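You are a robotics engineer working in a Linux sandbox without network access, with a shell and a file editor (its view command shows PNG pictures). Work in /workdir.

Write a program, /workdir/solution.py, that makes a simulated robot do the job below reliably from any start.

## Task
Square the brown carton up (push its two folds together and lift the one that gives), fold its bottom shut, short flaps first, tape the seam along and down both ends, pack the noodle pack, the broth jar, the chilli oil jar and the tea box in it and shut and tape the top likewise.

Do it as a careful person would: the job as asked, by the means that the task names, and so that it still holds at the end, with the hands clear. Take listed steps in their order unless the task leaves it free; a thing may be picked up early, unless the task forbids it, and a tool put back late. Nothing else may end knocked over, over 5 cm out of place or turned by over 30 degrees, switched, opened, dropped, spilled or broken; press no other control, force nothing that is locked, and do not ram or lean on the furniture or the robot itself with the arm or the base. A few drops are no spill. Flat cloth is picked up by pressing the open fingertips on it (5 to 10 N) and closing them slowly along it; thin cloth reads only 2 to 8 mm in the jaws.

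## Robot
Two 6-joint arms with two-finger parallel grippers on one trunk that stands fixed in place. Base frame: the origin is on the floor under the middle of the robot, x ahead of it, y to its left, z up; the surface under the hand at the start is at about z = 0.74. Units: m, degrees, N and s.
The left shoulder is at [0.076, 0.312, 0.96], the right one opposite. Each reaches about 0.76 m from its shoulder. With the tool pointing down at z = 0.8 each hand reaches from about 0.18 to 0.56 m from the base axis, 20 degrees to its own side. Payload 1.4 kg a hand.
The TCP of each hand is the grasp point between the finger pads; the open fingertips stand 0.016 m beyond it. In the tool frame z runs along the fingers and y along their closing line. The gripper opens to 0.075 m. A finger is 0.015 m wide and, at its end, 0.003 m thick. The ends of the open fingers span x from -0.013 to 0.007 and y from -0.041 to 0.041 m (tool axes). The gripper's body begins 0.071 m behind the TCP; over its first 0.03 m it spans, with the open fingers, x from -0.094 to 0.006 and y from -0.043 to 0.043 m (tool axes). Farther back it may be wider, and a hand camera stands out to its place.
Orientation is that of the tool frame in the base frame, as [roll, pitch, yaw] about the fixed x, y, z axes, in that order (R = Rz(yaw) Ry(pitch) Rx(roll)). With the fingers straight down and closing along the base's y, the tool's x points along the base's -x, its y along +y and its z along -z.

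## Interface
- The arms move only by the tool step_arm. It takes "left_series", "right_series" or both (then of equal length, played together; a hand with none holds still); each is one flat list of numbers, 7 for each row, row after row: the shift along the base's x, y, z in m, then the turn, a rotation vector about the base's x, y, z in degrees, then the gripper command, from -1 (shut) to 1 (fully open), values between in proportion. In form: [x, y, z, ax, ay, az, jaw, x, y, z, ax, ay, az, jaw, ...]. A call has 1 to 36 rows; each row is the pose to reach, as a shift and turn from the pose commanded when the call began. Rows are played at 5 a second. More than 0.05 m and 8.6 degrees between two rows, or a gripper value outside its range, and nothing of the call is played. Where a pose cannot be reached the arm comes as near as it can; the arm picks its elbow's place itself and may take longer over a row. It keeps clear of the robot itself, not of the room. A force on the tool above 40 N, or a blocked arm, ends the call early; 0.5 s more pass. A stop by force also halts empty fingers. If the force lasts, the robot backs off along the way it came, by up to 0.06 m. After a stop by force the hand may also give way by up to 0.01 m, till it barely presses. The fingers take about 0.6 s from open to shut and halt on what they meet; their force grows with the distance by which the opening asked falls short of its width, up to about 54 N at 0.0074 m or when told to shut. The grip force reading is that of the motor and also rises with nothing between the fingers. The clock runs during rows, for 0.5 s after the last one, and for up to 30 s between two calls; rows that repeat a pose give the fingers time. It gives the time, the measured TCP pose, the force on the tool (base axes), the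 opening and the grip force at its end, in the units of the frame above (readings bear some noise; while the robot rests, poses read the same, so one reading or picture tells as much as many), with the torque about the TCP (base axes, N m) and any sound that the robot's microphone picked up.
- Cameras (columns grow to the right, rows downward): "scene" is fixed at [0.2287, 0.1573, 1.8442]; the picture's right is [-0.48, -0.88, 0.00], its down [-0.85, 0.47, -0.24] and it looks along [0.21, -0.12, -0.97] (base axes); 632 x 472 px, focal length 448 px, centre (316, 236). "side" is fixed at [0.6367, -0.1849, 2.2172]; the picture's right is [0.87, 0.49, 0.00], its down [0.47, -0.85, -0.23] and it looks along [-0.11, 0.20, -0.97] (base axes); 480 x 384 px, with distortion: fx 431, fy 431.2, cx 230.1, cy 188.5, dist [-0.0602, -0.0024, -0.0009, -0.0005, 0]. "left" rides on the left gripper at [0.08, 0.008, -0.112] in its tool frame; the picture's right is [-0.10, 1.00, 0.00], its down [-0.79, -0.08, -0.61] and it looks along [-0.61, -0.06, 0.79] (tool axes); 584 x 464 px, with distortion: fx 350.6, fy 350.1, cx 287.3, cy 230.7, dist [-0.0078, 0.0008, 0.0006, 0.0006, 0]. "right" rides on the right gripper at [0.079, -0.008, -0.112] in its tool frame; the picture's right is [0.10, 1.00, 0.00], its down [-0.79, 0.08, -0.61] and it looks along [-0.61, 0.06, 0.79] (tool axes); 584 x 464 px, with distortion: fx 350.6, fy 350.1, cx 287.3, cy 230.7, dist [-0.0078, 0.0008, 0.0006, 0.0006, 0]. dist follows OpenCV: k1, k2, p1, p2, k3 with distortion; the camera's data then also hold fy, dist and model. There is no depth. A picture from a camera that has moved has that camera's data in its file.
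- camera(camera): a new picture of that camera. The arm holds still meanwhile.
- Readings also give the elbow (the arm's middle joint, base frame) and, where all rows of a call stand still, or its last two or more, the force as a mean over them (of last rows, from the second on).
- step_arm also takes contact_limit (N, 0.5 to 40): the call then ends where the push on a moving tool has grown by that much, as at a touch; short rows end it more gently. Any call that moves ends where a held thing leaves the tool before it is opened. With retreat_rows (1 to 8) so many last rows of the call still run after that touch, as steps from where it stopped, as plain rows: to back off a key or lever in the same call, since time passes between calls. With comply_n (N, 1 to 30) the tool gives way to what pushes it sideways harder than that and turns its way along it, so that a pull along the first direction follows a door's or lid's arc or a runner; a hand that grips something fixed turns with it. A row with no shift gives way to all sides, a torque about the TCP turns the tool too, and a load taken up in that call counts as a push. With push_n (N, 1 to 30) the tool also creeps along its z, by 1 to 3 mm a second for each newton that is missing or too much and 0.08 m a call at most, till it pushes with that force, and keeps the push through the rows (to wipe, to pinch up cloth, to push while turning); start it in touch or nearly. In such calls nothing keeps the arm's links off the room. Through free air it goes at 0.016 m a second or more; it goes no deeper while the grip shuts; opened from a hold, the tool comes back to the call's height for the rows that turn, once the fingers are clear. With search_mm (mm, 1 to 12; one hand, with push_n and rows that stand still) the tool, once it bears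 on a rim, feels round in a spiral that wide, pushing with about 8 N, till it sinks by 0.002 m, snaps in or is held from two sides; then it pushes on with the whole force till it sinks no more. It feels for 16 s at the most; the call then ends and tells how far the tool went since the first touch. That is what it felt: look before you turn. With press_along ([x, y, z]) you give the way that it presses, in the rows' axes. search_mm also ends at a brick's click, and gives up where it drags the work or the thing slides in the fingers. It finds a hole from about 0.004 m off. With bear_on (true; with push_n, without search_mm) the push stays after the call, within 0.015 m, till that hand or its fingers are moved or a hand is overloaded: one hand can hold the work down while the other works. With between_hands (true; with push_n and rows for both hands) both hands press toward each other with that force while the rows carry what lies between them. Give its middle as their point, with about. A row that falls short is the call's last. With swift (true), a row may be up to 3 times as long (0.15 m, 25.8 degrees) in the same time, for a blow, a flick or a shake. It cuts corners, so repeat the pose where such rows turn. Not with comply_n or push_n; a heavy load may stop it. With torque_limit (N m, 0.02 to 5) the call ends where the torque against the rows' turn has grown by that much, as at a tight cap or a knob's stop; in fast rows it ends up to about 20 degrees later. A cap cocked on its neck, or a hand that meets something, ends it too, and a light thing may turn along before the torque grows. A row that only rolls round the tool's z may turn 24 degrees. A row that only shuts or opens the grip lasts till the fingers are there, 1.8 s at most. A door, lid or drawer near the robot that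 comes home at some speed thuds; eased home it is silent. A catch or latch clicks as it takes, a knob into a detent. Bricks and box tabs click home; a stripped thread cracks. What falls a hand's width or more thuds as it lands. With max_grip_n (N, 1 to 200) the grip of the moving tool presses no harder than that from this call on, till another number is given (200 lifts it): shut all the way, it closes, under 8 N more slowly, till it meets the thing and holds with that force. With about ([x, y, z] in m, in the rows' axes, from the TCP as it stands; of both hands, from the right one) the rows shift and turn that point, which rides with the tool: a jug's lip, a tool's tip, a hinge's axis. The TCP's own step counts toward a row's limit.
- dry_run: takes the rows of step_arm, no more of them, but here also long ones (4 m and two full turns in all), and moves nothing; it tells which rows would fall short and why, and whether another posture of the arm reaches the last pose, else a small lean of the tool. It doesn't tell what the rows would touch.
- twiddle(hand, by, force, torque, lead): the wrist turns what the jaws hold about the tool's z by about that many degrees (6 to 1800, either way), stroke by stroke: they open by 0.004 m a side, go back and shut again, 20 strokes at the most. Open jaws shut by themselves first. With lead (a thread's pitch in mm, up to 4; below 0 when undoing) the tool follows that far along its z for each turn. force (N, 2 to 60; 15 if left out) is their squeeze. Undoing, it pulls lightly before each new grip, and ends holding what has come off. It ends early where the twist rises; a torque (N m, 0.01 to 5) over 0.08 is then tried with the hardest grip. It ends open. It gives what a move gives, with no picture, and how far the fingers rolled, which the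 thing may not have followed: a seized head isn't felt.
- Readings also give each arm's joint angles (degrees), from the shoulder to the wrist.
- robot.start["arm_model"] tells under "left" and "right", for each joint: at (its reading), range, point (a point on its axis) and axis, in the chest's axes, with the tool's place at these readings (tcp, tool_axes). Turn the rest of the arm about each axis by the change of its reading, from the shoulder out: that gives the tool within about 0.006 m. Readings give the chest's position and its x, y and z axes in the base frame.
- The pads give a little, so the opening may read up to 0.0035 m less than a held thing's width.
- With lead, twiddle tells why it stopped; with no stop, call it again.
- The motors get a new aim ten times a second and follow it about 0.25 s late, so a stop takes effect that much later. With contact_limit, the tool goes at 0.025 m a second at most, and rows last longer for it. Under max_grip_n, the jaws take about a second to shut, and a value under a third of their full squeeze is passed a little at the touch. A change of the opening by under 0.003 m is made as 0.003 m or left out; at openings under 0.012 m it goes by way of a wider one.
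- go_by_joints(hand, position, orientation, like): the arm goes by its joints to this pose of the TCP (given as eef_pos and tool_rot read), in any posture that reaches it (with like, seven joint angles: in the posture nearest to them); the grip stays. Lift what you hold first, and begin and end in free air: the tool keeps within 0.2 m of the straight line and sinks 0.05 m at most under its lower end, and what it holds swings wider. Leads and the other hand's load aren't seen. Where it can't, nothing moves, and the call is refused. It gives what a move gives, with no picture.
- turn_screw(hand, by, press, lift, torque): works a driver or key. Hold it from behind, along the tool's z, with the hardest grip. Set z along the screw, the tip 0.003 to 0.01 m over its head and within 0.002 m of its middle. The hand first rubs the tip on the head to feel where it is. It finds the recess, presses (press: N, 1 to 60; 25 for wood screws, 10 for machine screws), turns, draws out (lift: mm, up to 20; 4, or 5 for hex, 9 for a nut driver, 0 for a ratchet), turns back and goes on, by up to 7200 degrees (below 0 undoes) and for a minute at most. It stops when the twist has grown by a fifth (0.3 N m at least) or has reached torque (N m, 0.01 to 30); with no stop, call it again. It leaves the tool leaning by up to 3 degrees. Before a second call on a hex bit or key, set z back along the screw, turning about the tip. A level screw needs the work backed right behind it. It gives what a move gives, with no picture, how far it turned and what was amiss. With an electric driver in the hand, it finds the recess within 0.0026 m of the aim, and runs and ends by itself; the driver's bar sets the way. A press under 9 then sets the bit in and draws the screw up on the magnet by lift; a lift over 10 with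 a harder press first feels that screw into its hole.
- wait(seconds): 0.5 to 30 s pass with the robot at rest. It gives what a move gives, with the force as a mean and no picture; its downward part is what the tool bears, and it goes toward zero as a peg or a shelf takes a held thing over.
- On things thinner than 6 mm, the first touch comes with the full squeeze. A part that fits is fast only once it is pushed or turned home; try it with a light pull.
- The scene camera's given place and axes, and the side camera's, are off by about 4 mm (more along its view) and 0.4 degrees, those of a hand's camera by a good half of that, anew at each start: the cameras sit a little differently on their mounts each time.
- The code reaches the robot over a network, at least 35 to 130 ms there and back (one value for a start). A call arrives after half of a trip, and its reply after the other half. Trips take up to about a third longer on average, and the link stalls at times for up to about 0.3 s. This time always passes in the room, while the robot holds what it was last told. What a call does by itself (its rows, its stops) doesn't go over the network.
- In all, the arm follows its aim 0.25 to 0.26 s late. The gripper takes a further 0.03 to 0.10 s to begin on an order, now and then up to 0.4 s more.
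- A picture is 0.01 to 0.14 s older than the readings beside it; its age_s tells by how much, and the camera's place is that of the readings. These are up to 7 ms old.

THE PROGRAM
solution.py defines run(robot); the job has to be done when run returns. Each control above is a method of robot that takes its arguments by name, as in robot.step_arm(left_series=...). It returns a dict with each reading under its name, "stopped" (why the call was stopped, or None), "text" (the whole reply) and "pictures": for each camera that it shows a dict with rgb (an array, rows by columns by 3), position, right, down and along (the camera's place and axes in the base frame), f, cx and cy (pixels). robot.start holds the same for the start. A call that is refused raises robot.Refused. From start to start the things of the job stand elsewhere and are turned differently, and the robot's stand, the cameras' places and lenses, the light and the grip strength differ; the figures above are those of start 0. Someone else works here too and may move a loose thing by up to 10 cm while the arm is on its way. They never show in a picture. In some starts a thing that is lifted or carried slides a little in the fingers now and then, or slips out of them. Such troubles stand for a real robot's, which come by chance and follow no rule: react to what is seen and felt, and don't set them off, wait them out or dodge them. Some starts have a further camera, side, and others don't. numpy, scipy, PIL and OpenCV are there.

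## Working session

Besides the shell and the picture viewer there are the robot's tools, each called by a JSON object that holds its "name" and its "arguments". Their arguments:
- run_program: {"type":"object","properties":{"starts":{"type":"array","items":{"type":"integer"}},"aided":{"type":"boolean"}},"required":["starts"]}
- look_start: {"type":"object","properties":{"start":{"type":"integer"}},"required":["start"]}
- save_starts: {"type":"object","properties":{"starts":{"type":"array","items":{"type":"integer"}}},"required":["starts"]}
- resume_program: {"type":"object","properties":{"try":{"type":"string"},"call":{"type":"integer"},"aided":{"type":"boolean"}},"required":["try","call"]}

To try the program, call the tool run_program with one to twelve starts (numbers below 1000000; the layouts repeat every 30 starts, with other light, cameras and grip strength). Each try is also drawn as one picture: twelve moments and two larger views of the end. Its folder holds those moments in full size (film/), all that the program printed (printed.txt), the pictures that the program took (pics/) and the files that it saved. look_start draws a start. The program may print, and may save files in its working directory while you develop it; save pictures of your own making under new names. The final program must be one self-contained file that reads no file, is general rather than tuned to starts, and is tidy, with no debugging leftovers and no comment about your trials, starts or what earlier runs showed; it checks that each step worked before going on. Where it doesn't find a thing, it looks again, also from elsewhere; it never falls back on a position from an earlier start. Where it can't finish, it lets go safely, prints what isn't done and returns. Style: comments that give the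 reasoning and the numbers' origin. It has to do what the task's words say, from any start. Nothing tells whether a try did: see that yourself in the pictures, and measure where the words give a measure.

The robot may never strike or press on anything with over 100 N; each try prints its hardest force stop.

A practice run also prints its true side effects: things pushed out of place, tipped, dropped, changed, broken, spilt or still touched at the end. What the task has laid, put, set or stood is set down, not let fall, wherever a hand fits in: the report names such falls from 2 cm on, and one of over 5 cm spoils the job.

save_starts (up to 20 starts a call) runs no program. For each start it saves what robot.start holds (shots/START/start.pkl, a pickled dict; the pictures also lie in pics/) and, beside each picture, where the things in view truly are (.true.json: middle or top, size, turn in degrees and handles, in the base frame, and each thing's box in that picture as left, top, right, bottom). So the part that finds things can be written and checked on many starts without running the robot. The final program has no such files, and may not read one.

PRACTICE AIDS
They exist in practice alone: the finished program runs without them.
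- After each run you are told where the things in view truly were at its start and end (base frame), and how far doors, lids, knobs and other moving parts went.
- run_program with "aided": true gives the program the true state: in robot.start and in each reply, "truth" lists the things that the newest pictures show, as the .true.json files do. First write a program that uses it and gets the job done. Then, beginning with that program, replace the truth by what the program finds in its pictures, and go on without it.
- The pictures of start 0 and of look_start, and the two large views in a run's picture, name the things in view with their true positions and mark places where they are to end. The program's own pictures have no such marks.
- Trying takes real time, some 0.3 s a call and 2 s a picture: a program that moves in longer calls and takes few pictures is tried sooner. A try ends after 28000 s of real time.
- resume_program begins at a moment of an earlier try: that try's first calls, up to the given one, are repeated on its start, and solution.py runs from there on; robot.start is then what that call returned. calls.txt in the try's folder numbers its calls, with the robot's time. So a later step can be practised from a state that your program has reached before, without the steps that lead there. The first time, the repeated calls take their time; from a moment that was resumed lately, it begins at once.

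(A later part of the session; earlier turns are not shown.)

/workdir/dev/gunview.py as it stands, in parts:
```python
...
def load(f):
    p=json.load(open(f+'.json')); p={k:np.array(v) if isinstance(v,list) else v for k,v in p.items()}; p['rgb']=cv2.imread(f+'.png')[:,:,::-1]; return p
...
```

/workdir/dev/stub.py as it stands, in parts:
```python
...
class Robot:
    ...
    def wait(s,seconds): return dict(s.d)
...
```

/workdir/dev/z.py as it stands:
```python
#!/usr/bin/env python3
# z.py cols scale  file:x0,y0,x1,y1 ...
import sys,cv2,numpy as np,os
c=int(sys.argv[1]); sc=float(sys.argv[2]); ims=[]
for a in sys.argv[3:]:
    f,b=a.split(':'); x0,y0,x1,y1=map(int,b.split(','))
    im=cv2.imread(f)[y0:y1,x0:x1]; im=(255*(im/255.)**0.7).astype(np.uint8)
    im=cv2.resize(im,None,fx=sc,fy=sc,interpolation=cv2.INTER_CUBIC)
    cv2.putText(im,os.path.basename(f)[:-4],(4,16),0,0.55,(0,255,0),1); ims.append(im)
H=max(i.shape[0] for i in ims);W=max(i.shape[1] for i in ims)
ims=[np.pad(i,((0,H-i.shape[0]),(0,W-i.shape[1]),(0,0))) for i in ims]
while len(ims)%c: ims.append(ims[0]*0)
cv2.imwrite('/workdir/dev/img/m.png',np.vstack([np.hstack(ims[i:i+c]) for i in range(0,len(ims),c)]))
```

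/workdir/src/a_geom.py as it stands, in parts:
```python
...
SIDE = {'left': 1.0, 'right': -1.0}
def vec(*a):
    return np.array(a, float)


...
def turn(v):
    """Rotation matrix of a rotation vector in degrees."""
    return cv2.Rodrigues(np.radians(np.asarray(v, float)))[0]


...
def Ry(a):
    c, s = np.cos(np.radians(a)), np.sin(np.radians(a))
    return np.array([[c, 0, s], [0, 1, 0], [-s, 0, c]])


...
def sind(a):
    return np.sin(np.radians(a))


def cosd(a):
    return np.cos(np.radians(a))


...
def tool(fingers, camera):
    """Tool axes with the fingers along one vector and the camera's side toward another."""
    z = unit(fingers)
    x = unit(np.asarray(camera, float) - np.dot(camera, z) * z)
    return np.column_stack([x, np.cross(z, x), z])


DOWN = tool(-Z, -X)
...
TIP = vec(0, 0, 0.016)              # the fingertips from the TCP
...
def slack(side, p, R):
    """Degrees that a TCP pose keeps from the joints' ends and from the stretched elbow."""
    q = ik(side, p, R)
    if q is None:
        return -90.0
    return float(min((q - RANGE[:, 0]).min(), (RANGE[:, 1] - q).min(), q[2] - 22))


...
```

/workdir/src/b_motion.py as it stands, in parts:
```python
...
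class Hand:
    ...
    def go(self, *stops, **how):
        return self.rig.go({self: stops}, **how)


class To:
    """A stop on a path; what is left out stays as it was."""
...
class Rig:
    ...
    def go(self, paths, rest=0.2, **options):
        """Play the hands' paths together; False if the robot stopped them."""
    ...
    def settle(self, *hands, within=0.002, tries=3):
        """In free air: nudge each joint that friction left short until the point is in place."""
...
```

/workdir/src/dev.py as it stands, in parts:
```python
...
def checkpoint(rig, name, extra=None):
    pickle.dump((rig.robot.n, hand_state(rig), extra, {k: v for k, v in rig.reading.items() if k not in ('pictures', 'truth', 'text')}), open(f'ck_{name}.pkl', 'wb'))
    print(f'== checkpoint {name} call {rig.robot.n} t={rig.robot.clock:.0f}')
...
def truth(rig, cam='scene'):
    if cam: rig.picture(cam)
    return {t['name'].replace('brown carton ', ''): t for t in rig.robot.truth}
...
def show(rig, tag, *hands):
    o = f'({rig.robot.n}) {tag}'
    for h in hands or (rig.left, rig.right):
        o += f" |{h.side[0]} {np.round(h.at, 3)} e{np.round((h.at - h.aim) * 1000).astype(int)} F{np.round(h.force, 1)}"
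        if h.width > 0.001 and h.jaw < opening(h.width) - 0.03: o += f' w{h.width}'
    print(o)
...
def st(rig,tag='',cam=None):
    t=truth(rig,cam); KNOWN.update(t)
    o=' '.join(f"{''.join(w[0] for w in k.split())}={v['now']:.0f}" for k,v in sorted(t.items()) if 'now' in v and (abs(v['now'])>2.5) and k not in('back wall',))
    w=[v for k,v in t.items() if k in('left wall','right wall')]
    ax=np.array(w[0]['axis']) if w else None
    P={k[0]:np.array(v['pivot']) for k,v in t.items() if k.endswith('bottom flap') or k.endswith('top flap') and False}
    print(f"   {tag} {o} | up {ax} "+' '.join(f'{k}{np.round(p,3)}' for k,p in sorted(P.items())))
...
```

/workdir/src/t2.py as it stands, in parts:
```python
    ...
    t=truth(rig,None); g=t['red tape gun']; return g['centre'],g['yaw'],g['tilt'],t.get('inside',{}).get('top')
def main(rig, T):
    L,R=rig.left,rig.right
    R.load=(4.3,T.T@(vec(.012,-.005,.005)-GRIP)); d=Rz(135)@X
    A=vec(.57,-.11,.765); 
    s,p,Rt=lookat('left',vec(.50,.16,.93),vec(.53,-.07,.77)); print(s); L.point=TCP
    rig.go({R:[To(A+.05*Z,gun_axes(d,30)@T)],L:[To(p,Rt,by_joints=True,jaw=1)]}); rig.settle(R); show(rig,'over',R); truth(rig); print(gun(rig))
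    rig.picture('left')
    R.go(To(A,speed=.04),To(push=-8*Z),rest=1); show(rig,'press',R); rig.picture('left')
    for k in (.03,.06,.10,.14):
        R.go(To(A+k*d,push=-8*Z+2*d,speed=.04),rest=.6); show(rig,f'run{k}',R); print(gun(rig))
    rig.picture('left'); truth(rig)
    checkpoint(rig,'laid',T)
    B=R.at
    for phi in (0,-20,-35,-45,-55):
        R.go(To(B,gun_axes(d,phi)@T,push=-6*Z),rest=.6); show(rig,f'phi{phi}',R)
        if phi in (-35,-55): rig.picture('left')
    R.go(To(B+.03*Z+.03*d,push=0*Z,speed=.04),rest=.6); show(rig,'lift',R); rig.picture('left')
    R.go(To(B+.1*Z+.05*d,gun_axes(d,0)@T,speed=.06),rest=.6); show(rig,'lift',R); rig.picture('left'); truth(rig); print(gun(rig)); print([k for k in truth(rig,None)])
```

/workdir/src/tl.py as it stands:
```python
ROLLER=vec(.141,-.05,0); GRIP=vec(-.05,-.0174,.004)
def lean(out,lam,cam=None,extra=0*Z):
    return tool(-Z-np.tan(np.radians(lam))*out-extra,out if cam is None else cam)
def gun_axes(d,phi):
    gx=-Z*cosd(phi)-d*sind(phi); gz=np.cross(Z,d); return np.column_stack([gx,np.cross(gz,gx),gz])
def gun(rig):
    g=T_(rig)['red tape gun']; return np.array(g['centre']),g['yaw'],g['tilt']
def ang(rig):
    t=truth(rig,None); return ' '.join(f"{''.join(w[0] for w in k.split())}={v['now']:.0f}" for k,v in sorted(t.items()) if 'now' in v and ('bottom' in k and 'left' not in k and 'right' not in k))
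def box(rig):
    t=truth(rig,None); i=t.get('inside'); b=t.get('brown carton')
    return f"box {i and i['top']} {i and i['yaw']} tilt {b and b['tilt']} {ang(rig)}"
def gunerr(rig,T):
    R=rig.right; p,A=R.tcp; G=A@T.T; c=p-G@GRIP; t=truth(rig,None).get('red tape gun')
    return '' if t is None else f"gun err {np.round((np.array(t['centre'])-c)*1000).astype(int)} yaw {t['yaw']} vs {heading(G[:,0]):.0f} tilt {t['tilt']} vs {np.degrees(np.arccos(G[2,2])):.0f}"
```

```bash
cd /workdir && ls runs/044_start0/film; python3 dev/z.py 2 2 runs/044_start0/c0227_scene.jpg:200,100,520,340 runs/044_start0/c0233_scene.jpg:200,100,520,340; python3 - <<'E'
import pickle,numpy as np
L=pickle.load(open('runs/044_start0/log.pkl','rb'))
for n,name,k,e in L:
    if 224<=n<=232 and name=='step_arm':
        t={x['name']:x for x in e['truth']}
        print(n,round(e['clock'],1),e['left_eef_pos'],e['left_tool_rot'],e['left_contact_force'],e['right_eef_pos'],e['right_tool_rot'],e['right_contact_force'])
        b=t.get('brown carton inside'); print('   ',b and (b['top'],b['yaw']), t.get('brown carton',{}).get('tilt'), [l for l in e['text'].split('\n') if 'heard' in l])
E
```

```text
00_357s.png
01_376s.png
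02_396s.png
03_419s.png
04_419s.png
05_440s.png
06_452s.png
07_462s.png
08_473s.png
09_483s.png
10_490s.png
11_490s.png
224 448.2 [0.4744, 0.11, 0.8554] [-108.4, -24.2, -140.8] [3.8, 0.0, -4.4] [0.4757, -0.2153, 0.856] [108.4, -24.2, 140.9] [-0.5, -1.1, -2.9]
    ([0.494, -0.053, 0.896], -96.0) 90 []
225 449.2 [0.476, 0.1091, 0.8563] [-108.4, -24.0, -141.0] [-2.0, 0.5, -1.0] [0.4758, -0.2152, 0.8561] [108.4, -24.2, 140.9] [-0.5, -1.2, -2.5]
    ([0.494, -0.053, 0.896], -96.0) 90 []
226 451.8 [0.4775, 0.0729, 0.8561] [-108.2, -23.7, -140.9] [-2.2, 6.5, 3.4] [0.4756, -0.1797, 0.8551] [108.7, -24.4, 140.7] [2.2, -7.0, -0.6]
    ([0.484, -0.052, 0.896], -91.0) 90 []
228 453.0 [0.4776, 0.074, 0.8757] [-108.4, -24.0, -140.2] [2.3, 5.7, -3.7] [0.4768, -0.179, 0.8757] [108.6, -24.2, 140.7] [3.7, -7.7, -4.9]
    ([0.497, -0.051, 0.91], -93.0) 96 []
229 455.2 [0.4548, 0.0907, 0.8985] [-133.6, -43.4, -125.9] [-1.1, 3.7, -4.3] [0.4523, -0.1621, 0.9032] [132.9, -44.1, 127.2] [-0.8, -6.7, -4.3]
    ([0.486, -0.035, 0.899], -89.0) 90 []
230 457.4 [0.4295, 0.1051, 0.9087] [-176.2, -55.5, -93.5] [-5.9, -0.1, 1.5] [0.4309, -0.1416, 0.9095] [176.0, -55.6, 93.5] [-6.3, -1.4, 2.5]
    ([0.476, -0.022, 0.896], -89.0) 90 []
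231 459.7 [0.4061, 0.1278, 0.8352] [134.0, -47.0, -52.6] [-4.8, 3.8, 0.9] [0.4086, -0.1253, 0.8342] [-133.7, -46.7, 52.5] [-5.2, -3.9, 2.1]
    ([0.482, 0.001, 0.896], -87.0) 90 []
232 461.5 [0.4086, 0.1278, 0.8167] [134.4, -46.9, -53.1] [-5.9, 3.9, 2.5] [0.4064, -0.1238, 0.817] [-133.0, -46.2, 52.2] [-5.8, -3.5, 2.7]
    ([0.482, 0.002, 0.896], -87.0) 90 []
```

View /workdir/dev/img/m.png

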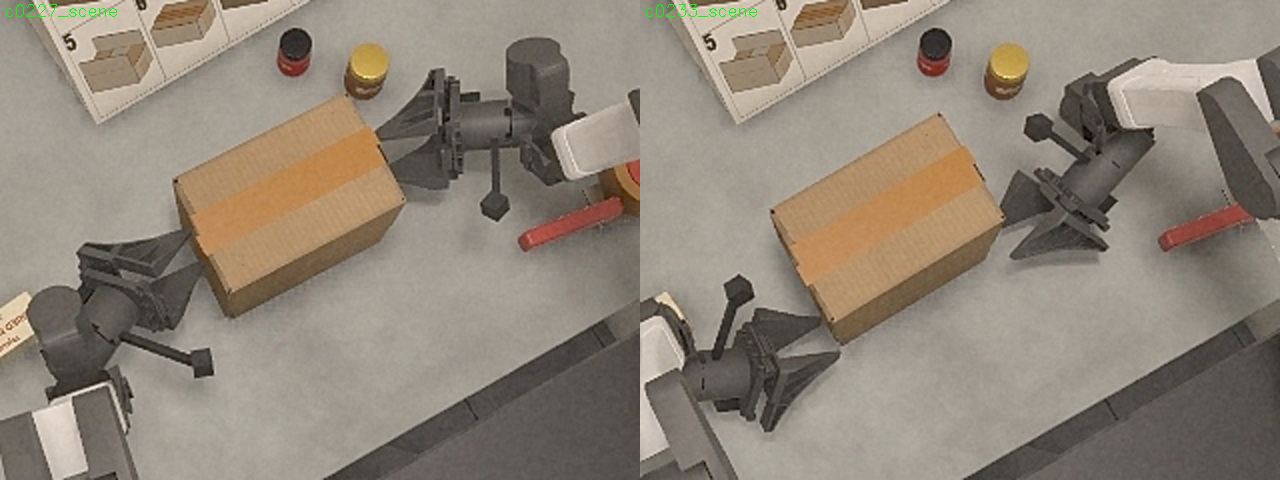

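```bash
cd /workdir
cat > src/f2.py <<'E'
def clasp(h,rho,tau=55):
    dn=Ry(rho)@-Z
    return tool(-sind(tau)*SIDE[h.side]*Y+cosd(tau)*dn,-dn)
def up(rig):
    t=truth(rig,None); a=[v['axis'] for k,v in t.items() if k in('left wall','right wall')]; b=t.get('brown carton'); i=t.get('inside')
    return f"up {a and a[0]} wall {b and b['centre']} inside {i and (i['top'],i['yaw'])}"
def roll(rig,p0,ptop,p1,r0,r1,F=6):
    H=(rig.left,rig.right); out={h:SIDE[h.side]*Y for h in H}
    rig.go({h:[To(p0+out[h]*.145,clasp(h,r0),jaw=-1)] for h in H}); rig.settle(*H)
    rig.go({h:[To(p0+out[h]*.113,speed=.04),To(push=-F*out[h])] for h in H},rest=.4); show(rig,'clasp'); truth(rig); print(up(rig))
    for k in (.33,.66,1):
        c=p0+(ptop-p0)*k
        rig.go({h:[To(c+out[h]*.113,clasp(h,r0+(r1-r0)*k),push=-F*out[h],speed=.06,spin=25)] for h in H},rest=0); print(k,up(rig))
    truth(rig)
    for k in (.5,1):
        c=ptop+(p1-ptop)*k
        rig.go({h:[To(c+out[h]*.113,speed=.05)] for h in H},rest=.2); print(k,up(rig))
    show(rig,'down'); truth(rig)
    rig.go({h:[To(push=0*Z),To(p1+out[h]*.145,speed=.04)] for h in H}); print(up(rig))
def main(rig, extra):
    L,R=H=rig.left,rig.right; c,T=extra
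    p0=vec(.494-.05,-.053,.84)
    rig.go({h:[To(p0+SIDE[h.side]*Y*.17+.04*Z,clasp(h,-45),by_joints=True)] for h in H})
    roll(rig,p0,vec(.43,-.03,.915),vec(.43,-.01,.858),-45,5)
    checkpoint(rig,'lying',T)
    roll(rig,vec(.41,-.01,.812),vec(.38,0,.875),vec(.39,0,.818),-45,10)
    rig.go({h:[To(vec(.3,.33*SIDE[h.side],1.0),Ry(-15)@DOWN,by_joints=True)] for h in H})
    truth(rig); print(up(rig)); st(rig); checkpoint(rig,'upright',T)
E
./mk tl.py,f2.py 044 turned && python3 dev/stub.py | tail -1
```

```text
resume 044_start0 221
slack 
```

{"name": "resume_program", "arguments": {"try": "runs/044_start0", "call": 221, "aided": true}}

```text
start 0: the program ran to its end; ended at 483 s after 29 calls; force stops 0; side effects: none; picture: runs/045_start0/film.png
truly, at the start (base frame, m): brown carton middle [0.494, 0.032, 0.742], turned -79.0 degrees; noodle pack middle [0.526, 0.315, 0.761], turned 98.0 degrees; brown carton inside top [0.455, 0.024, 0.813], turned -79.0 degrees; broth jar middle [0.611, -0.252, 0.773], turned -84.0 degrees; chilli oil jar middle [0.682, -0.185, 0.769], turned -12.0 degrees; tea box middle [0.739, 0.296, 0.77], turned -172.0 degrees; red tape gun middle [0.588, -0.437, 0.769], turned -8.0 degrees; brown carton right bottom flap middle [0.453, -0.16, 0.744], turned to -0.0 degrees (shut 90.0, open 0.0); brown carton back bottom flap middle [0.441, -0.121, 0.751], turned to 0.0 degrees (shut 90.0, open 0.0)
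truly, at the end (base frame, m): brown carton middle [0.439, -0.037, 0.856], turned -87.0 degrees; noodle pack middle [0.526, 0.315, 0.761], turned 98.0 degrees; brown carton inside top [0.51, -0.033, 0.896], turned -87.0 degrees; broth jar middle [0.611, -0.252, 0.773], turned -84.0 degrees; chilli oil jar middle [0.682, -0.185, 0.769], turned -12.0 degrees; tea box middle [0.739, 0.296, 0.77], turned -172.0 degrees; red tape gun middle [0.317, -0.46, 0.769], turned -97.0 degrees; brown carton right wall middle [0.517, -0.148, 0.856], turned to 87.3 degrees (shut 90.0, open 0.0); brown carton right bottom flap middle [0.516, -0.112, 0.897], turned to 92.2 degrees (shut 90.0, open 0.0); brown carton front bottom flap middle [0.474, -0.035, 0.902], turned to 90.4 degrees (shut 90.0, open 0.0); brown carton left wall middle [0.505, 0.076, 0.856], turned to 87.3 degrees (shut 90.0, open 0.0); brown carton right top flap middle [0.517, -0.147, 0.779], turned to 0.6 degrees (shut 90.0, open 0.0); brown carton left bottom flap middle [0.505, 0.04, 0.896], turned to 93.9 degrees (shut 90.0, open 0.0); brown carton back bottom flap middle [0.547, -0.037, 0.902], turned to 90.4 degrees (shut 90.0, open 0.0); brown carton front top flap middle [0.439, -0.037, 0.775], turned to 0.8 degrees (shut 90.0, open 0.0); brown carton left top flap middle [0.505, 0.076, 0.779], turned to -0.3 degrees (shut 90.0, open 0.0)
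truly, parts that move: brown carton right bottom flap turns from 90 (shut) to 0 (open) degrees: -0 at the start, -0 to 92.4 on the way, 92.2 at the end; brown carton back bottom flap turns from 90 (shut) to 0 (open) degrees: 0 at the start, 0 to 90.4 on the way, 90.4 at the end; brown carton left bottom flap turns from 90 (shut) to 0 (open) degrees: 94.1 at the start, 93.9 to 94.1 on the way, 93.9 at the end; brown carton front bottom flap turns from 90 (shut) to 0 (open) degrees: 90.4 at the start, 90.4 to 90.4 on the way, 90.4 at the end; brown carton left wall turns from 90 (shut) to 0 (open) degrees: 87.3 at the start, 87.3 to 87.3 on the way, 87.3 at the end; brown carton back wall turns from 90 (shut) to 0 (open) degrees: 92.7 at the start, 92.7 to 92.7 on the way, 92.7 at the end; brown carton right wall turns from 90 (shut) to 0 (open) degrees: 87.3 at the start, 87.3 to 87.3 on the way, 87.3 at the end; brown carton left top flap turns from 90 (shut) to 0 (open) degrees: -0.3 at the start, -0.3 to -0.3 on the way, -0.3 at the end
(227) clasp |l [0.446 0.061 0.84 ] e[2 1 0] F[-1.3 -5.9  0.8] |r [ 0.441 -0.165  0.842] e[-3  1  2] F[ 3.3  7.4 -2.2]
up [0.0, 0.0, 1.0] wall [0.43, -0.053, 0.856] inside ([0.502, -0.053, 0.896], -90.0)
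0.33 up [0.0, 0.03, 1.0] wall [0.433, -0.047, 0.86] inside ([0.505, -0.043, 0.899], -88.0)
0.66 up [0.0, 0.01, 1.0] wall [0.435, -0.042, 0.858] inside ([0.507, -0.037, 0.898], -87.0)
1 up [0.0, 0.0, 1.0] wall [0.436, -0.038, 0.856] inside ([0.508, -0.034, 0.896], -87.0)
0.5 up [0.0, 0.0, 1.0] wall [0.436, -0.038, 0.856] inside ([0.508, -0.034, 0.896], -87.0)
1 up [0.0, 0.0, 1.0] wall [0.439, -0.037, 0.856] inside ([0.51, -0.033, 0.896], -87.0)
(234) down |l [0.423 0.089 0.864] e[ -7 -14   6] F[ 2.8 -0.7 -1.2] |r [ 0.423 -0.11   0.865] e[-7 13  7] F[ 3.2  1.6 -1.9]
up [0.0, 0.0, 1.0] wall [0.439, -0.037, 0.856] inside ([0.51, -0.033, 0.896], -87.0)
== checkpoint lying call 236 t=462
(239) clasp |l [0.402 0.094 0.815] e[-8 -9  3] F[ 2.  -2.  -0.8] |r [ 0.399 -0.114  0.813] e[-11   9   1] F[ 3.3  2.9 -0.5]
up [0.0, 0.0, 1.0] wall [0.439, -0.037, 0.856] inside ([0.51, -0.033, 0.896], -87.0)
0.33 up [0.0, 0.0, 1.0] wall [0.439, -0.037, 0.856] inside ([0.51, -0.033, 0.896], -87.0)
0.66 up [0.0, 0.0, 1.0] wall [0.439, -0.037, 0.856] inside ([0.51, -0.033, 0.896], -87.0)
1 up [0.0, 0.0, 1.0] wall [0.439, -0.037, 0.856] inside ([0.51, -0.033, 0.896], -87.0)
0.5 up [0.0, 0.0, 1.0] wall [0.439, -0.037, 0.856] inside ([0.51, -0.033, 0.896], -87.0)
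1 up [0.0, 0.0, 1.0] wall [0.439, -0.037, 0.856] inside ([0.51, -0.033, 0.896], -87.0)
(246) down |l [0.387 0.102 0.823] e[ -3 -11   5] F[ 0.9 -0.5  0. ] |r [ 0.387 -0.103  0.824] e[-3 10  6] F[ 0.9  1.  -0.4]
up [0.0, 0.0, 1.0] wall [0.439, -0.037, 0.856] inside ([0.51, -0.033, 0.896], -87.0)
up [0.0, 0.0, 1.0] wall [0.439, -0.037, 0.856] inside ([0.51, -0.033, 0.896], -87.0)
    bbf=90 fbf=90 lbf=94 lw=87 rbf=92 rw=87 | up [0. 0. 1.] b[ 0.582 -0.035  0.902] f[ 0.439 -0.037  0.902] l[0.505 0.076 0.898] r[ 0.517 -0.148  0.898]
== checkpoint upright call 250 t=483
slack
```

```bash
cd /workdir && ls runs/045_start0/*.jpg; python3 dev/z.py 2 2 runs/045_start0/c0228_scene.jpg:200,100,520,340 runs/045_start0/c0232_scene.jpg:200,100,520,340; python3 - <<'E'
import pickle,numpy as np
L=pickle.load(open('runs/045_start0/log.pkl','rb'))
for n,name,k,e in L:
    if 224<=n<=232 and name=='step_arm':
        t={x['name']:x for x in e['truth']}
        print(n,round(e['clock'],1),e['left_eef_pos'],e['left_contact_force'],e['right_eef_pos'],e['right_contact_force'])
        b=t.get('brown carton inside'); print('   ',b and (b['top'],b['yaw']), t.get('brown carton',{}).get('tilt'), [l for l in e['text'].split('\n') if 'heard' in l])
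print([x for x in e['truth'] if x['name']=='brown carton'])
E
```

```text
runs/045_start0/c0228_scene.jpg
runs/045_start0/c0232_scene.jpg
runs/045_start0/c0235_scene.jpg
runs/045_start0/c0240_scene.jpg
runs/045_start0/c0244_scene.jpg
runs/045_start0/c0247_scene.jpg
runs/045_start0/c0250_scene.jpg
224 448.0 [0.4377, 0.1053, 0.8445] [-0.6, 0.6, -4.4] [0.4377, -0.2115, 0.8434] [-0.4, 0.0, -3.0]
    ([0.494, -0.053, 0.896], -96.0) 90 []
225 449.0 [0.4389, 0.1048, 0.8479] [0.7, 0.5, -4.6] [0.4393, -0.2115, 0.8453] [0.9, 1.1, -4.6]
    ([0.494, -0.053, 0.896], -96.0) 90 []
226 450.0 [0.4381, 0.1042, 0.8473] [-2.0, -0.8, -3.3] [0.4373, -0.211, 0.8465] [5.0, -0.9, -4.6]
    ([0.494, -0.053, 0.896], -96.0) 90 []
227 452.3 [0.4399, 0.0744, 0.8469] [-3.1, 7.5, 5.1] [0.4343, -0.1783, 0.8485] [3.3, -7.0, -4.4]
    ([0.502, -0.053, 0.896], -90.0) 90 []
229 453.8 [0.4382, 0.0816, 0.8732] [-0.9, 4.0, -3.7] [0.4381, -0.1711, 0.8808] [0.2, -6.3, -3.0]
    ([0.505, -0.043, 0.899], -88.0) 90 []
230 455.4 [0.4335, 0.0877, 0.8967] [0.3, 3.8, -4.1] [0.433, -0.1621, 0.9052] [-4.1, -5.1, -0.8]
    ([0.507, -0.037, 0.898], -87.0) 90 []
231 456.9 [0.4312, 0.0848, 0.9337] [-6.8, -1.3, 0.0] [0.4273, -0.1456, 0.9286] [-6.4, 1.3, 2.0]
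    ([0.508, -0.034, 0.896], -87.0) 90 []
[{'name': 'brown carton', 'centre': [0.439, -0.037, 0.856], 'size': [0.22, 0.091, 0.004], 'yaw': -87.0, 'tilt': 90, 'foot_top_z': [0.811, 0.902]}]
```

View /workdir/dev/img/m.png

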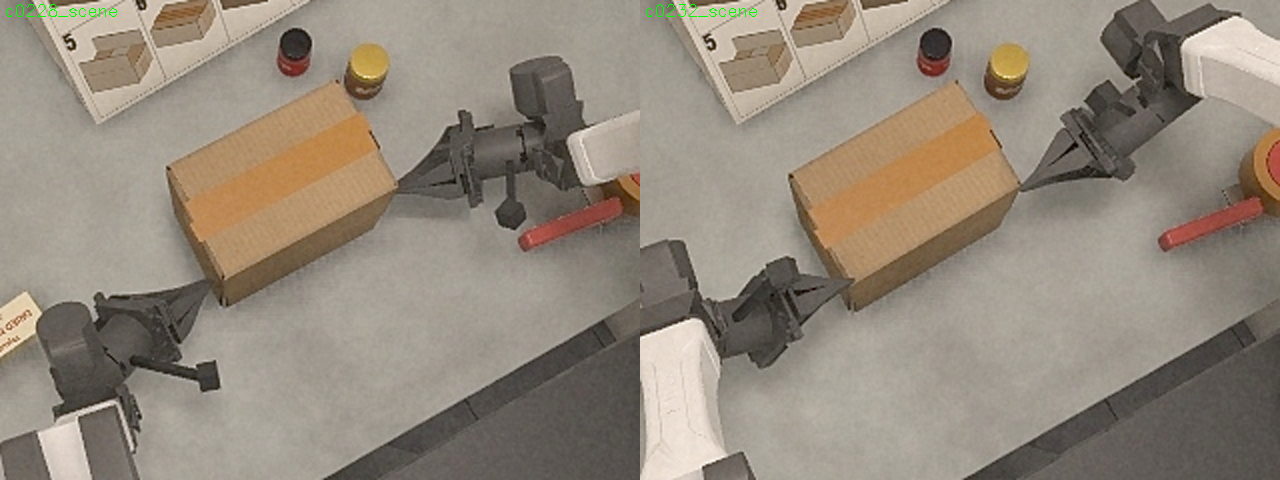

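```bash
cd /workdir && cat > src/f3.py <<'E'
def clasp(h,rho,tau=55):
    dn=Ry(rho)@-Z
    return tool(-sind(tau)*SIDE[h.side]*Y+cosd(tau)*dn,-dn)
def up(rig):
    t=truth(rig,None); a=[v['axis'] for k,v in t.items() if k in('left wall','right wall')]; b=t.get('brown carton'); i=t.get('inside')
    return f"up {a and a[0]} inside {i and (i['top'],i['yaw'])}"
def main(rig, extra):
    L,R=H=rig.left,rig.right; c,T=extra; out={h:SIDE[h.side]*Y for h in H}
    p0=vec(.494,-.053,.845)
    rig.go({h:[To(p0+SIDE[h.side]*Y*.17+.04*Z,clasp(h,-45),by_joints=True)] for h in H})
    for F,rho,tau in ((6,-45,55),(13,-45,55),(7,-80,65),(7,-30,35)):
        p0[:2]=truth(rig)['inside']['top'][:2]
        rig.go({h:[To(p0+out[h]*.145,clasp(h,rho,tau),jaw=-1)] for h in H})
        rig.go({h:[To(p0+out[h]*.113,speed=.04),To(push=-F*out[h])] for h in H},rest=.4); show(rig,f'clasp {F} {rho} {tau}'); print(up(rig))
        rig.go({h:[To(p0+out[h]*.113+.025*Z,speed=.06)] for h in H},rest=0); show(rig,'lift'); print(up(rig))
        rig.reading=rig.robot.wait(seconds=1.5); show(rig,'wait'); print(up(rig))
        rig.go({h:[To(p0+out[h]*.113,speed=.06),To(push=0*Z),To(p0+out[h]*.145,speed=.05)] for h in H})
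E
./mk tl.py,f3.py 044 turned && python3 dev/stub.py | tail -1
```

```text
resume 044_start0 221
slack 236l:11 239l:11
```

{"name": "resume_program", "arguments": {"try": "runs/044_start0", "call": 221, "aided": true}}

```text
start 0: the program ran to its end; ended at 487 s after 25 calls; force stops 0; side effects: none; picture: runs/046_start0/film.png
truly, at the start (base frame, m): brown carton middle [0.494, 0.032, 0.742], turned -79.0 degrees; noodle pack middle [0.526, 0.315, 0.761], turned 98.0 degrees; brown carton inside top [0.455, 0.024, 0.813], turned -79.0 degrees; broth jar middle [0.611, -0.252, 0.773], turned -84.0 degrees; chilli oil jar middle [0.682, -0.185, 0.769], turned -12.0 degrees; tea box middle [0.739, 0.296, 0.77], turned -172.0 degrees; red tape gun middle [0.588, -0.437, 0.769], turned -8.0 degrees; brown carton right bottom flap middle [0.453, -0.16, 0.744], turned to -0.0 degrees (shut 90.0, open 0.0); brown carton back bottom flap middle [0.441, -0.121, 0.751], turned to 0.0 degrees (shut 90.0, open 0.0)
truly, at the end (base frame, m): brown carton middle [0.436, -0.047, 0.856], turned -88.0 degrees; noodle pack middle [0.526, 0.315, 0.761], turned 98.0 degrees; brown carton inside top [0.508, -0.045, 0.896], turned -88.0 degrees; broth jar middle [0.611, -0.252, 0.773], turned -84.0 degrees; chilli oil jar middle [0.682, -0.185, 0.769], turned -12.0 degrees; tea box middle [0.739, 0.296, 0.77], turned -172.0 degrees; brown carton left wall middle [0.505, 0.064, 0.856], turned to 87.3 degrees (shut 90.0, open 0.0); brown carton right wall middle [0.512, -0.16, 0.856], turned to 87.3 degrees (shut 90.0, open 0.0); brown carton left top flap middle [0.505, 0.064, 0.779], turned to -0.3 degrees (shut 90.0, open 0.0); brown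 carton right bottom flap middle [0.512, -0.124, 0.897], turned to 92.3 degrees (shut 90.0, open 0.0); brown carton right top flap middle [0.511, -0.159, 0.779], turned to 0.6 degrees (shut 90.0, open 0.0); brown carton left bottom flap middle [0.505, 0.028, 0.896], turned to 94.0 degrees (shut 90.0, open 0.0); brown carton front bottom flap middle [0.472, -0.046, 0.902], turned to 90.3 degrees (shut 90.0, open 0.0); brown carton back bottom flap middle [0.544, -0.05, 0.902], turned to 90.3 degrees (shut 90.0, open 0.0); brown carton back wall middle [0.58, -0.049, 0.856], turned to 92.7 degrees (shut 90.0, open 0.0); brown carton front top flap middle [0.437, -0.047, 0.775], turned to 0.9 degrees (shut 90.0, open 0.0)
truly, parts that move: brown carton right bottom flap turns from 90 (shut) to 0 (open) degrees: -0 at the start, -0 to 92.4 on the way, 92.3 at the end; brown carton back bottom flap turns from 90 (shut) to 0 (open) degrees: 0 at the start, 0 to 90.4 on the way, 90.3 at the end; brown carton left wall turns from 90 (shut) to 0 (open) degrees: 87.3 at the start, 87.3 to 87.3 on the way, 87.3 at the end; brown carton right wall turns from 90 (shut) to 0 (open) degrees: 87.3 at the start, 87.3 to 87.3 on the way, 87.3 at the end; brown carton left bottom flap turns from 90 (shut) to 0 (open) degrees: 94.1 at the start, 94 to 94.1 on the way, 94 at the end; brown carton left top flap turns from 90 (shut) to 0 (open) degrees: -0.3 at the start, -0.3 to -0.3 on the way, -0.3 at the end; brown carton right top flap turns from 90 (shut) to 0 (open) degrees: 0.6 at the start, 0.6 to 0.6 on the way, 0.6 at the end; brown carton front bottom flap turns from 90 (shut) to 0 (open) degrees: 90.4 at the start, 90.3 to 90.4 on the way, 90.3 at the end
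(225) clasp 6 -45 55 |l [0.495 0.06  0.847] e[1 0 2] F[ 0.4 -6.2 -0.5] |r [ 0.489 -0.166  0.841] e[-5  0 -4] F[2.1 7.  0.3]
up [0.0, 0.0, 1.0] inside ([0.502, -0.052, 0.896], -90.0)
(226) lift |l [0.497 0.06  0.87 ] e[3 0 0] F[-1.2 -5.4  1. ] |r [ 0.49  -0.165  0.867] e[-4  1 -3] F[2.5 6.8 0.1]
up [0.0, 0.0, 1.0] inside ([0.503, -0.052, 0.896], -90.0)
(227) wait |l [0.496 0.061 0.869] e[ 2  1 -1] F[-1.5 -5.2  1.1] |r [ 0.49  -0.165  0.867] e[-4  1 -3] F[2.5 6.8 0. ]
up [0.0, 0.0, 1.0] inside ([0.503, -0.052, 0.896], -90.0)
(231) clasp 13 -45 55 |l [0.502 0.061 0.848] e[-1 -1  3] F[  2.4 -14.1  -1.5] |r [ 0.497 -0.161  0.842] e[-6  3 -3] F[ 3.2 13.5  0. ]
up [0.0, 0.0, 1.0] inside ([0.503, -0.049, 0.896], -90.0)
(232) lift |l [0.504 0.061 0.871] e[ 1 -1  1] F[  0.  -12.6   0.4] |r [ 0.496 -0.16   0.865] e[-7  4 -5] F[ 3.  13.1  0.9]
up [0.0, 0.0, 1.0] inside ([0.503, -0.049, 0.896], -90.0)
(233) wait |l [0.503 0.061 0.87 ] e[ 0 -1  0] F[  0.5 -12.9   0.2] |r [ 0.494 -0.16   0.864] e[-9  4 -6] F[ 3.2 13.4  0.7]
up [0.0, 0.0, 1.0] inside ([0.503, -0.048, 0.896], -90.0)
(237) clasp 7 -80 65 |l [0.504 0.064 0.846] e[1 0 1] F[-0.1 -6.9 -0.2] |r [ 0.499 -0.16   0.844] e[-4  2 -1] F[ 3.2  7.5 -0.4]
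up [0.0, 0.0, 1.0] inside ([0.504, -0.048, 0.896], -90.0)
(238) lift |l [0.502 0.065 0.864] e[-1  1 -6] F[ 0.4 -7.2  1.8] |r [ 0.5   -0.16   0.866] e[-3  2 -4] F[1.1 6.6 1.9]
up [0.01, 0.02, 1.0] inside ([0.504, -0.046, 0.915], -90.0)
(239) wait |l [0.501 0.064 0.863] e[-2  0 -7] F[ 0.5 -7.1  1.7] |r [ 0.499 -0.159  0.865] e[-4  3 -5] F[1.4 6.6 1.9]
up [0.02, 0.03, 1.0] inside ([0.504, -0.046, 0.913], -90.0)
(243) clasp 7 -30 35 |l [0.506 0.065 0.847] e[0 0 2] F[ 0.9 -7.7 -0.9] |r [ 0.501 -0.161  0.841] e[-5  0 -4] F[2.6 8.2 0. ]
up [0.0, 0.0, 1.0] inside ([0.506, -0.046, 0.896], -89.0)
(244) lift |l [0.507 0.066 0.868] e[ 1  1 -2] F[-0.3 -6.9  1.1] |r [ 0.505 -0.16   0.871] e[-1  1  1] F[ 2.2  7.8 -0.8]
up [0.0, 0.0, 1.0] inside ([0.508, -0.045, 0.896], -88.0)
(245) wait |l [0.506 0.066 0.867] e[ 0  1 -3] F[-0.4 -6.8  1.1] |r [ 0.504 -0.16   0.87 ] e[-2  1  0] F[ 2.3  7.7 -0.8]
up [0.0, 0.0, 1.0] inside ([0.508, -0.045, 0.896], -88.0)
slack
```

```bash
cd /workdir
cat > dev/reach_clasp2.py <<'E'
exec(open('/workdir/src/a_geom.py').read())
import itertools
def corners():
    return np.array([[x,y,z] for x in (-.094,.006) for y in (-.043,.043) for z in (-.071,-.13)]+[[.1,0,-.112]]).T
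C=corners()
for xs in ((.34,.38),(.40,.44),(.46,.50)):
  for off in (10,15,20,25):
    best=[]
    for rho in range(-180,180,15):
        dn=Ry(rho)@-Z; f=-cosd(off)*Y+sind(off)*dn
        for r in range(0,360,15):
            R=tool(f,turn(r*f)@-dn)
            s=min(slack('left',vec(x,y,z)-R@TIP,R) for x in xs for z in (.812,.92) for y in (.10,.15))
            low=(.812+(R@(C-TIP[:,None]))[2].min())
            if low>.755: best.append((round(s),rho,r,round(low,3)))
    print(xs,off,sorted(best)[::-1][:4])
E
python3 dev/reach_clasp2.py
```

```text
(0.34, 0.38) 10 [(9, 0, 135, np.float64(0.765)), (9, 0, 120, np.float64(0.785)), (9, 0, 105, np.float64(0.785)), (9, 0, 90, np.float64(0.785))]
(0.34, 0.38) 15 [(13, 15, 165, np.float64(0.761)), (13, 15, 150, np.float64(0.776)), (13, 15, 135, np.float64(0.795)), (13, 0, 150, np.float64(0.761))]
(0.34, 0.38) 20 [(18, 0, 180, np.float64(0.762)), (18, 0, 165, np.float64(0.765)), (18, 0, 150, np.float64(0.774)), (18, 0, 135, np.float64(0.789))]
(0.34, 0.38) 25 [(23, 0, 180, np.float64(0.775)), (23, 0, 165, np.float64(0.779)), (23, 0, 150, np.float64(0.788)), (23, 0, 135, np.float64(0.802))]
(0.4, 0.44) 10 [(9, 0, 135, np.float64(0.765)), (9, 0, 120, np.float64(0.785)), (8, 0, 105, np.float64(0.785)), (8, 0, 90, np.float64(0.785))]
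(0.4, 0.44) 15 [(13, 0, 150, np.float64(0.761)), (13, 0, 135, np.float64(0.777)), (13, 0, 120, np.float64(0.796)), (13, 0, 105, np.float64(0.793))]
(0.4, 0.44) 20 [(18, 0, 180, np.float64(0.762)), (18, 0, 165, np.float64(0.765)), (18, 0, 150, np.float64(0.774)), (18, 0, 135, np.float64(0.789))]
(0.4, 0.44) 25 [(23, 0, 180, np.float64(0.775)), (23, 0, 165, np.float64(0.779)), (23, 0, 150, np.float64(0.788)), (23, 0, 135, np.float64(0.802))]
(0.46, 0.5) 10 [(8, -15, 120, np.float64(0.763)), (8, -15, 105, np.float64(0.784)), (8, -15, 90, np.float64(0.784)), (8, -15, 75, np.float64(0.784))]
(0.46, 0.5) 15 [(13, 0, 150, np.float64(0.761)), (13, 0, 135, np.float64(0.777)), (13, -15, 135, np.float64(0.76)), (13, -15, 120, np.float64(0.775))]
(0.46, 0.5) 20 [(18, 0, 180, np.float64(0.762)), (18, 0, 165, np.float64(0.765)), (18, 0, 150, np.float64(0.774)), (18, -15, 180, np.float64(0.764))]
(0.46, 0.5) 25 [(23, 0, 180, np.float64(0.775)), (23, 0, 15, np.float64(0.756)), (23, 0, 0, np.float64(0.764)), (23, -15, 180, np.float64(0.777))]
```

```bash
cd /workdir && python3 - <<'E'
s=open('src/f2.py').read()
s=s.replace('''def clasp(h,rho,tau=55):
    dn=Ry(rho)@-Z
    return tool(-sind(tau)*SIDE[h.side]*Y+cosd(tau)*dn,-dn)''','''def clasp(h,rho,tau=74):
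    return tool(-sind(tau)*SIDE[h.side]*Y-cosd(tau)*Z,Ry(rho)@-X)''')
s=s.replace("p0=vec(.494-.05,-.053,.84)","p0=vec(.494-.04,-.053,.84)").replace("clasp(h,-45),by","clasp(h,0),by")
s=s.replace("roll(rig,p0,vec(.43,-.03,.915),vec(.43,-.01,.858),-45,5)","roll(rig,p0,vec(.44,-.03,.915),vec(.44,-.01,.85),0,0)")
s=s.replace("roll(rig,vec(.41,-.01,.812),vec(.38,0,.875),vec(.39,0,.818),-45,10)","i=truth(rig)['inside']['top']; print(i)\n    roll(rig,vec(i[0]-.078,i[1],.81),vec(.38,0,.875),vec(.39,0,.815),0,0)")
open('src/f2.py','w').write(s)
E
./mk tl.py,f2.py 044 turned && python3 dev/stub.py | tail -1
```

```text
resume 044_start0 221
slack 221r:-5 222r:6
```

{"name": "resume_program", "arguments": {"try": "runs/044_start0", "call": 221, "aided": true}}

```text
start 0: the program ran to its end; ended at 459 s after 15 calls; force stops 0; side effects: none; picture: runs/047_start0/film.png
truly, at the start (base frame, m): brown carton middle [0.494, 0.032, 0.742], turned -79.0 degrees; noodle pack middle [0.526, 0.315, 0.761], turned 98.0 degrees; brown carton inside top [0.455, 0.024, 0.813], turned -79.0 degrees; broth jar middle [0.611, -0.252, 0.773], turned -84.0 degrees; chilli oil jar middle [0.682, -0.185, 0.769], turned -12.0 degrees; tea box middle [0.739, 0.296, 0.77], turned -172.0 degrees; red tape gun middle [0.588, -0.437, 0.769], turned -8.0 degrees; brown carton right bottom flap middle [0.453, -0.16, 0.744], turned to -0.0 degrees (shut 90.0, open 0.0); brown carton back bottom flap middle [0.441, -0.121, 0.751], turned to 0.0 degrees (shut 90.0, open 0.0)
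truly, at the end (base frame, m): brown carton middle [0.449, -0.011, 0.885], turned -91.0 degrees; noodle pack middle [0.526, 0.315, 0.761], turned 98.0 degrees; broth jar middle [0.611, -0.252, 0.773], turned -84.0 degrees; chilli oil jar middle [0.682, -0.185, 0.769], turned -12.0 degrees; tea box middle [0.739, 0.296, 0.77], turned -172.0 degrees; brown carton left wall middle [0.45, 0.098, 0.813], turned to 87.3 degrees (shut 90.0, open 0.0); brown carton right wall middle [0.448, -0.126, 0.814], turned to 87.3 degrees (shut 90.0, open 0.0); brown carton left top flap middle [0.373, 0.099, 0.813], turned to -0.3 degrees (shut 90.0, open 0.0); brown carton right top flap middle [0.371, -0.125, 0.814], turned to 0.6 degrees (shut 90.0, open 0.0); brown carton left bottom flap middle [0.49, 0.062, 0.815], turned to 92.9 degrees (shut 90.0, open 0.0); brown carton right bottom flap middle [0.489, -0.091, 0.812], turned to 91.7 degrees (shut 90.0, open 0.0); brown carton front bottom flap middle [0.494, -0.011, 0.85], turned to 90.4 degrees (shut 90.0, open 0.0); brown carton front top flap middle [0.368, -0.01, 0.885], turned to 1.0 degrees (shut 90.0, open 0.0); brown carton back bottom flap middle [0.494, -0.018, 0.777], turned to 90.4 degrees (shut 90.0, open 0.0); brown carton back wall middle [0.449, -0.017, 0.742], turned to 92.7 degrees (shut 90.0, open 0.0); brown carton back top flap middle [0.368, -0.017, 0.742], turned to 0.4 degrees (shut 90.0, open 0.0)
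truly, parts that move: brown carton right bottom flap turns from 90 (shut) to 0 (open) degrees: -0 at the start, -0 to 92.4 on the way, 91.7 at the end; brown carton back bottom flap turns from 90 (shut) to 0 (open) degrees: 0 at the start, 0 to 90.4 on the way, 90.4 at the end; brown carton left wall turns from 90 (shut) to 0 (open) degrees: 87.3 at the start, 87.3 to 87.3 on the way, 87.3 at the end; brown carton right wall turns from 90 (shut) to 0 (open) degrees: 87.3 at the start, 87.3 to 87.3 on the way, 87.3 at the end; brown carton left bottom flap turns from 90 (shut) to 0 (open) degrees: 94.1 at the start, 92.9 to 94.1 on the way, 92.9 at the end; brown carton left top flap turns from 90 (shut) to 0 (open) degrees: -0.3 at the start, -0.3 to -0.3 on the way, -0.3 at the end; brown carton right top flap turns from 90 (shut) to 0 (open) degrees: 0.6 at the start, 0.6 to 0.6 on the way, 0.6 at the end; brown carton front bottom flap turns from 90 (shut) to 0 (open) degrees: 90.4 at the start, 90.4 to 90.4 on the way, 90.4 at the end
(226) clasp |l [0.45  0.059 0.834] e[-4 -1 -6] F[ 2.2 -6.6  1.1] |r [ 0.45  -0.162  0.838] e[-4  4 -2] F[ 3.6  5.8 -0.1]
up [0.0, 0.0, 1.0] wall [0.409, -0.053, 0.856] inside ([0.48, -0.051, 0.896], -88.0)
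0.33 up [0.0, 0.11, 0.99] wall [0.405, -0.047, 0.868] inside ([0.477, -0.04, 0.907], -88.0)
0.66 up [0.22, 0.14, 0.97] wall [0.404, -0.037, 0.898] inside ([0.482, -0.031, 0.92], -88.0)
1 up [0.85, 0.08, 0.52] wall [0.429, -0.028, 0.94] inside ([0.5, -0.031, 0.9], -89.0)
0.5 up [0.96, 0.03, 0.28] wall [0.438, -0.019, 0.919] inside ([0.496, -0.023, 0.862], -90.0)
1 up [1.0, 0.0, 0.01] wall [0.449, -0.01, 0.89] inside None
(233) down |l [0.436 0.1   0.845] e[-4 -3 -5] F[ 3.2 -5.6 -0.7] |r [ 0.438 -0.121  0.852] e[-2  2  2] F[ 2.4  6.4 -1.6]
up [1.0, -0.01, 0.0] wall [0.449, -0.011, 0.885] inside None
== checkpoint lying call 235 t=459
Traceback (most recent call last):
  File "solution.py", line 420, in run
    try: main(rig, extra)
         ~~~~^^^^^^^^^^^^
  File "solution.py", line 506, in main
    i=truth(rig)['inside']['top']; print(i)
      ~~~~~~~~~~^^^^^^^^^^
KeyError: 'inside'

slack 221r:-5 222r:6
```

```bash
cd /workdir && python3 - <<'E'
s=open('src/f2.py').read()
a=s.index('def main')
s=s[:a]+'''def main(rig, T):
    L,R=H=rig.left,rig.right
    roll(rig,vec(.413,-.013,.812),vec(.40,0,.885),vec(.41,0,.815),0,0)
    rig.go({h:[To(h.aim+.1*Z+.03*SIDE[h.side]*Y),To(vec(.3,.33*SIDE[h.side],1.0),Ry(-15)@DOWN,by_joints=True)] for h in H})
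    truth(rig); print(up(rig)); st(rig); checkpoint(rig,'upright',T)
'''
open('src/f4.py','w').write(s)
E
./mk tl.py,f4.py 047 lying && python3 dev/stub.py | tail -1
```

```text
resume 047_start0 235
slack 
```

{"name": "resume_program", "arguments": {"try": "runs/047_start0", "call": 235, "aided": true}}

```text
start 0: the program ran to its end; ended at 479 s after 16 calls; force stops 0; side effects: none; picture: runs/048_start0/film.png
truly, at the start (base frame, m): brown carton middle [0.494, 0.032, 0.742], turned -79.0 degrees; noodle pack middle [0.526, 0.315, 0.761], turned 98.0 degrees; brown carton inside top [0.455, 0.024, 0.813], turned -79.0 degrees; broth jar middle [0.611, -0.252, 0.773], turned -84.0 degrees; chilli oil jar middle [0.682, -0.185, 0.769], turned -12.0 degrees; tea box middle [0.739, 0.296, 0.77], turned -172.0 degrees; red tape gun middle [0.588, -0.437, 0.769], turned -8.0 degrees; brown carton right bottom flap middle [0.453, -0.16, 0.744], turned to -0.0 degrees (shut 90.0, open 0.0); brown carton back bottom flap middle [0.441, -0.121, 0.751], turned to 0.0 degrees (shut 90.0, open 0.0)
truly, at the end (base frame, m): brown carton middle [0.452, 0.0, 0.885], turned -91.0 degrees; noodle pack middle [0.526, 0.315, 0.761], turned 98.0 degrees; broth jar middle [0.611, -0.252, 0.773], turned -84.0 degrees; chilli oil jar middle [0.682, -0.185, 0.769], turned -12.0 degrees; tea box middle [0.739, 0.296, 0.77], turned -172.0 degrees; red tape gun middle [0.317, -0.46, 0.769], turned -97.0 degrees; brown carton right top flap middle [0.372, -0.113, 0.814], turned to 0.6 degrees (shut 90.0, open 0.0); brown carton left top flap middle [0.377, 0.11, 0.813], turned to -0.3 degrees (shut 90.0, open 0.0); brown carton right wall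 middle [0.449, -0.115, 0.813], turned to 87.3 degrees (shut 90.0, open 0.0); brown carton left wall middle [0.455, 0.108, 0.813], turned to 87.3 degrees (shut 90.0, open 0.0); brown carton front top flap middle [0.371, 0.002, 0.885], turned to 1.0 degrees (shut 90.0, open 0.0); brown carton left bottom flap middle [0.494, 0.072, 0.815], turned to 92.7 degrees (shut 90.0, open 0.0); brown carton front bottom flap middle [0.497, -0.001, 0.85], turned to 90.3 degrees (shut 90.0, open 0.0); brown carton back top flap middle [0.371, -0.005, 0.742], turned to 0.4 degrees (shut 90.0, open 0.0); brown carton back bottom flap middle [0.497, -0.008, 0.777], turned to 90.4 degrees (shut 90.0, open 0.0)
truly, parts that move: brown carton right bottom flap turns from 90 (shut) to 0 (open) degrees: -0 at the start, -0 to 92.4 on the way, 91.1 at the end; brown carton back bottom flap turns from 90 (shut) to 0 (open) degrees: 0 at the start, 0 to 90.4 on the way, 90.4 at the end; brown carton left wall turns from 90 (shut) to 0 (open) degrees: 87.3 at the start, 87.3 to 87.3 on the way, 87.3 at the end; brown carton right wall turns from 90 (shut) to 0 (open) degrees: 87.3 at the start, 87.3 to 87.3 on the way, 87.3 at the end; brown carton left bottom flap turns from 90 (shut) to 0 (open) degrees: 94.1 at the start, 92.7 to 94.1 on the way, 92.7 at the end; brown carton left top flap turns from 90 (shut) to 0 (open) degrees: -0.3 at the start, -0.3 to -0.3 on the way, -0.3 at the end; brown carton right top flap turns from 90 (shut) to 0 (open) degrees: 0.6 at the start, 0.6 to 0.6 on the way, 0.6 at the end; brown carton front bottom flap turns from 90 (shut) to 0 (open) degrees: 90.4 at the start, 90.3 to 90.4 on the way, 90.3 at the end
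(240) clasp |l [0.408 0.097 0.813] e[-5 -3  1] F[ 4.1 -6.7 -1.8] |r [ 0.409 -0.125  0.811] e[-4  1 -1] F[ 1.6  6.2 -0. ]
up [1.0, -0.01, 0.0] wall [0.451, -0.013, 0.885] inside None
0.33 up [1.0, -0.01, 0.01] wall [0.447, -0.01, 0.909] inside None
0.66 up [1.0, 0.0, -0.02] wall [0.443, -0.003, 0.931] inside ([0.482, -0.004, 0.858], -90.0)
1 up [1.0, -0.01, -0.05] wall [0.442, 0.001, 0.955] inside ([0.478, 0.0, 0.881], -90.0)
0.5 up [1.0, -0.01, -0.08] wall [0.451, 0.002, 0.92] inside None
1 up [1.0, -0.01, -0.04] wall [0.454, 0.001, 0.889] inside None
(247) down |l [0.408 0.111 0.815] e[-2 -2  0] F[ 2.1 -6.1 -1. ] |r [ 0.409 -0.111  0.817] e[-1  2  2] F[ 0.5  5.  -0.8]
up [1.0, -0.02, 0.0] wall [0.452, 0.0, 0.885] inside None
up [1.0, -0.02, 0.0] wall [0.452, 0.0, 0.885] inside None
    bbf=90 fbf=90 lbf=93 lw=87 rbf=91 rw=87 | up [ 1.   -0.02  0.  ] b[ 0.498 -0.008  0.742] f[ 0.498 -0.001  0.885] l[0.496 0.107 0.813] r[ 0.491 -0.116  0.814]
== checkpoint upright call 251 t=479
slack
```

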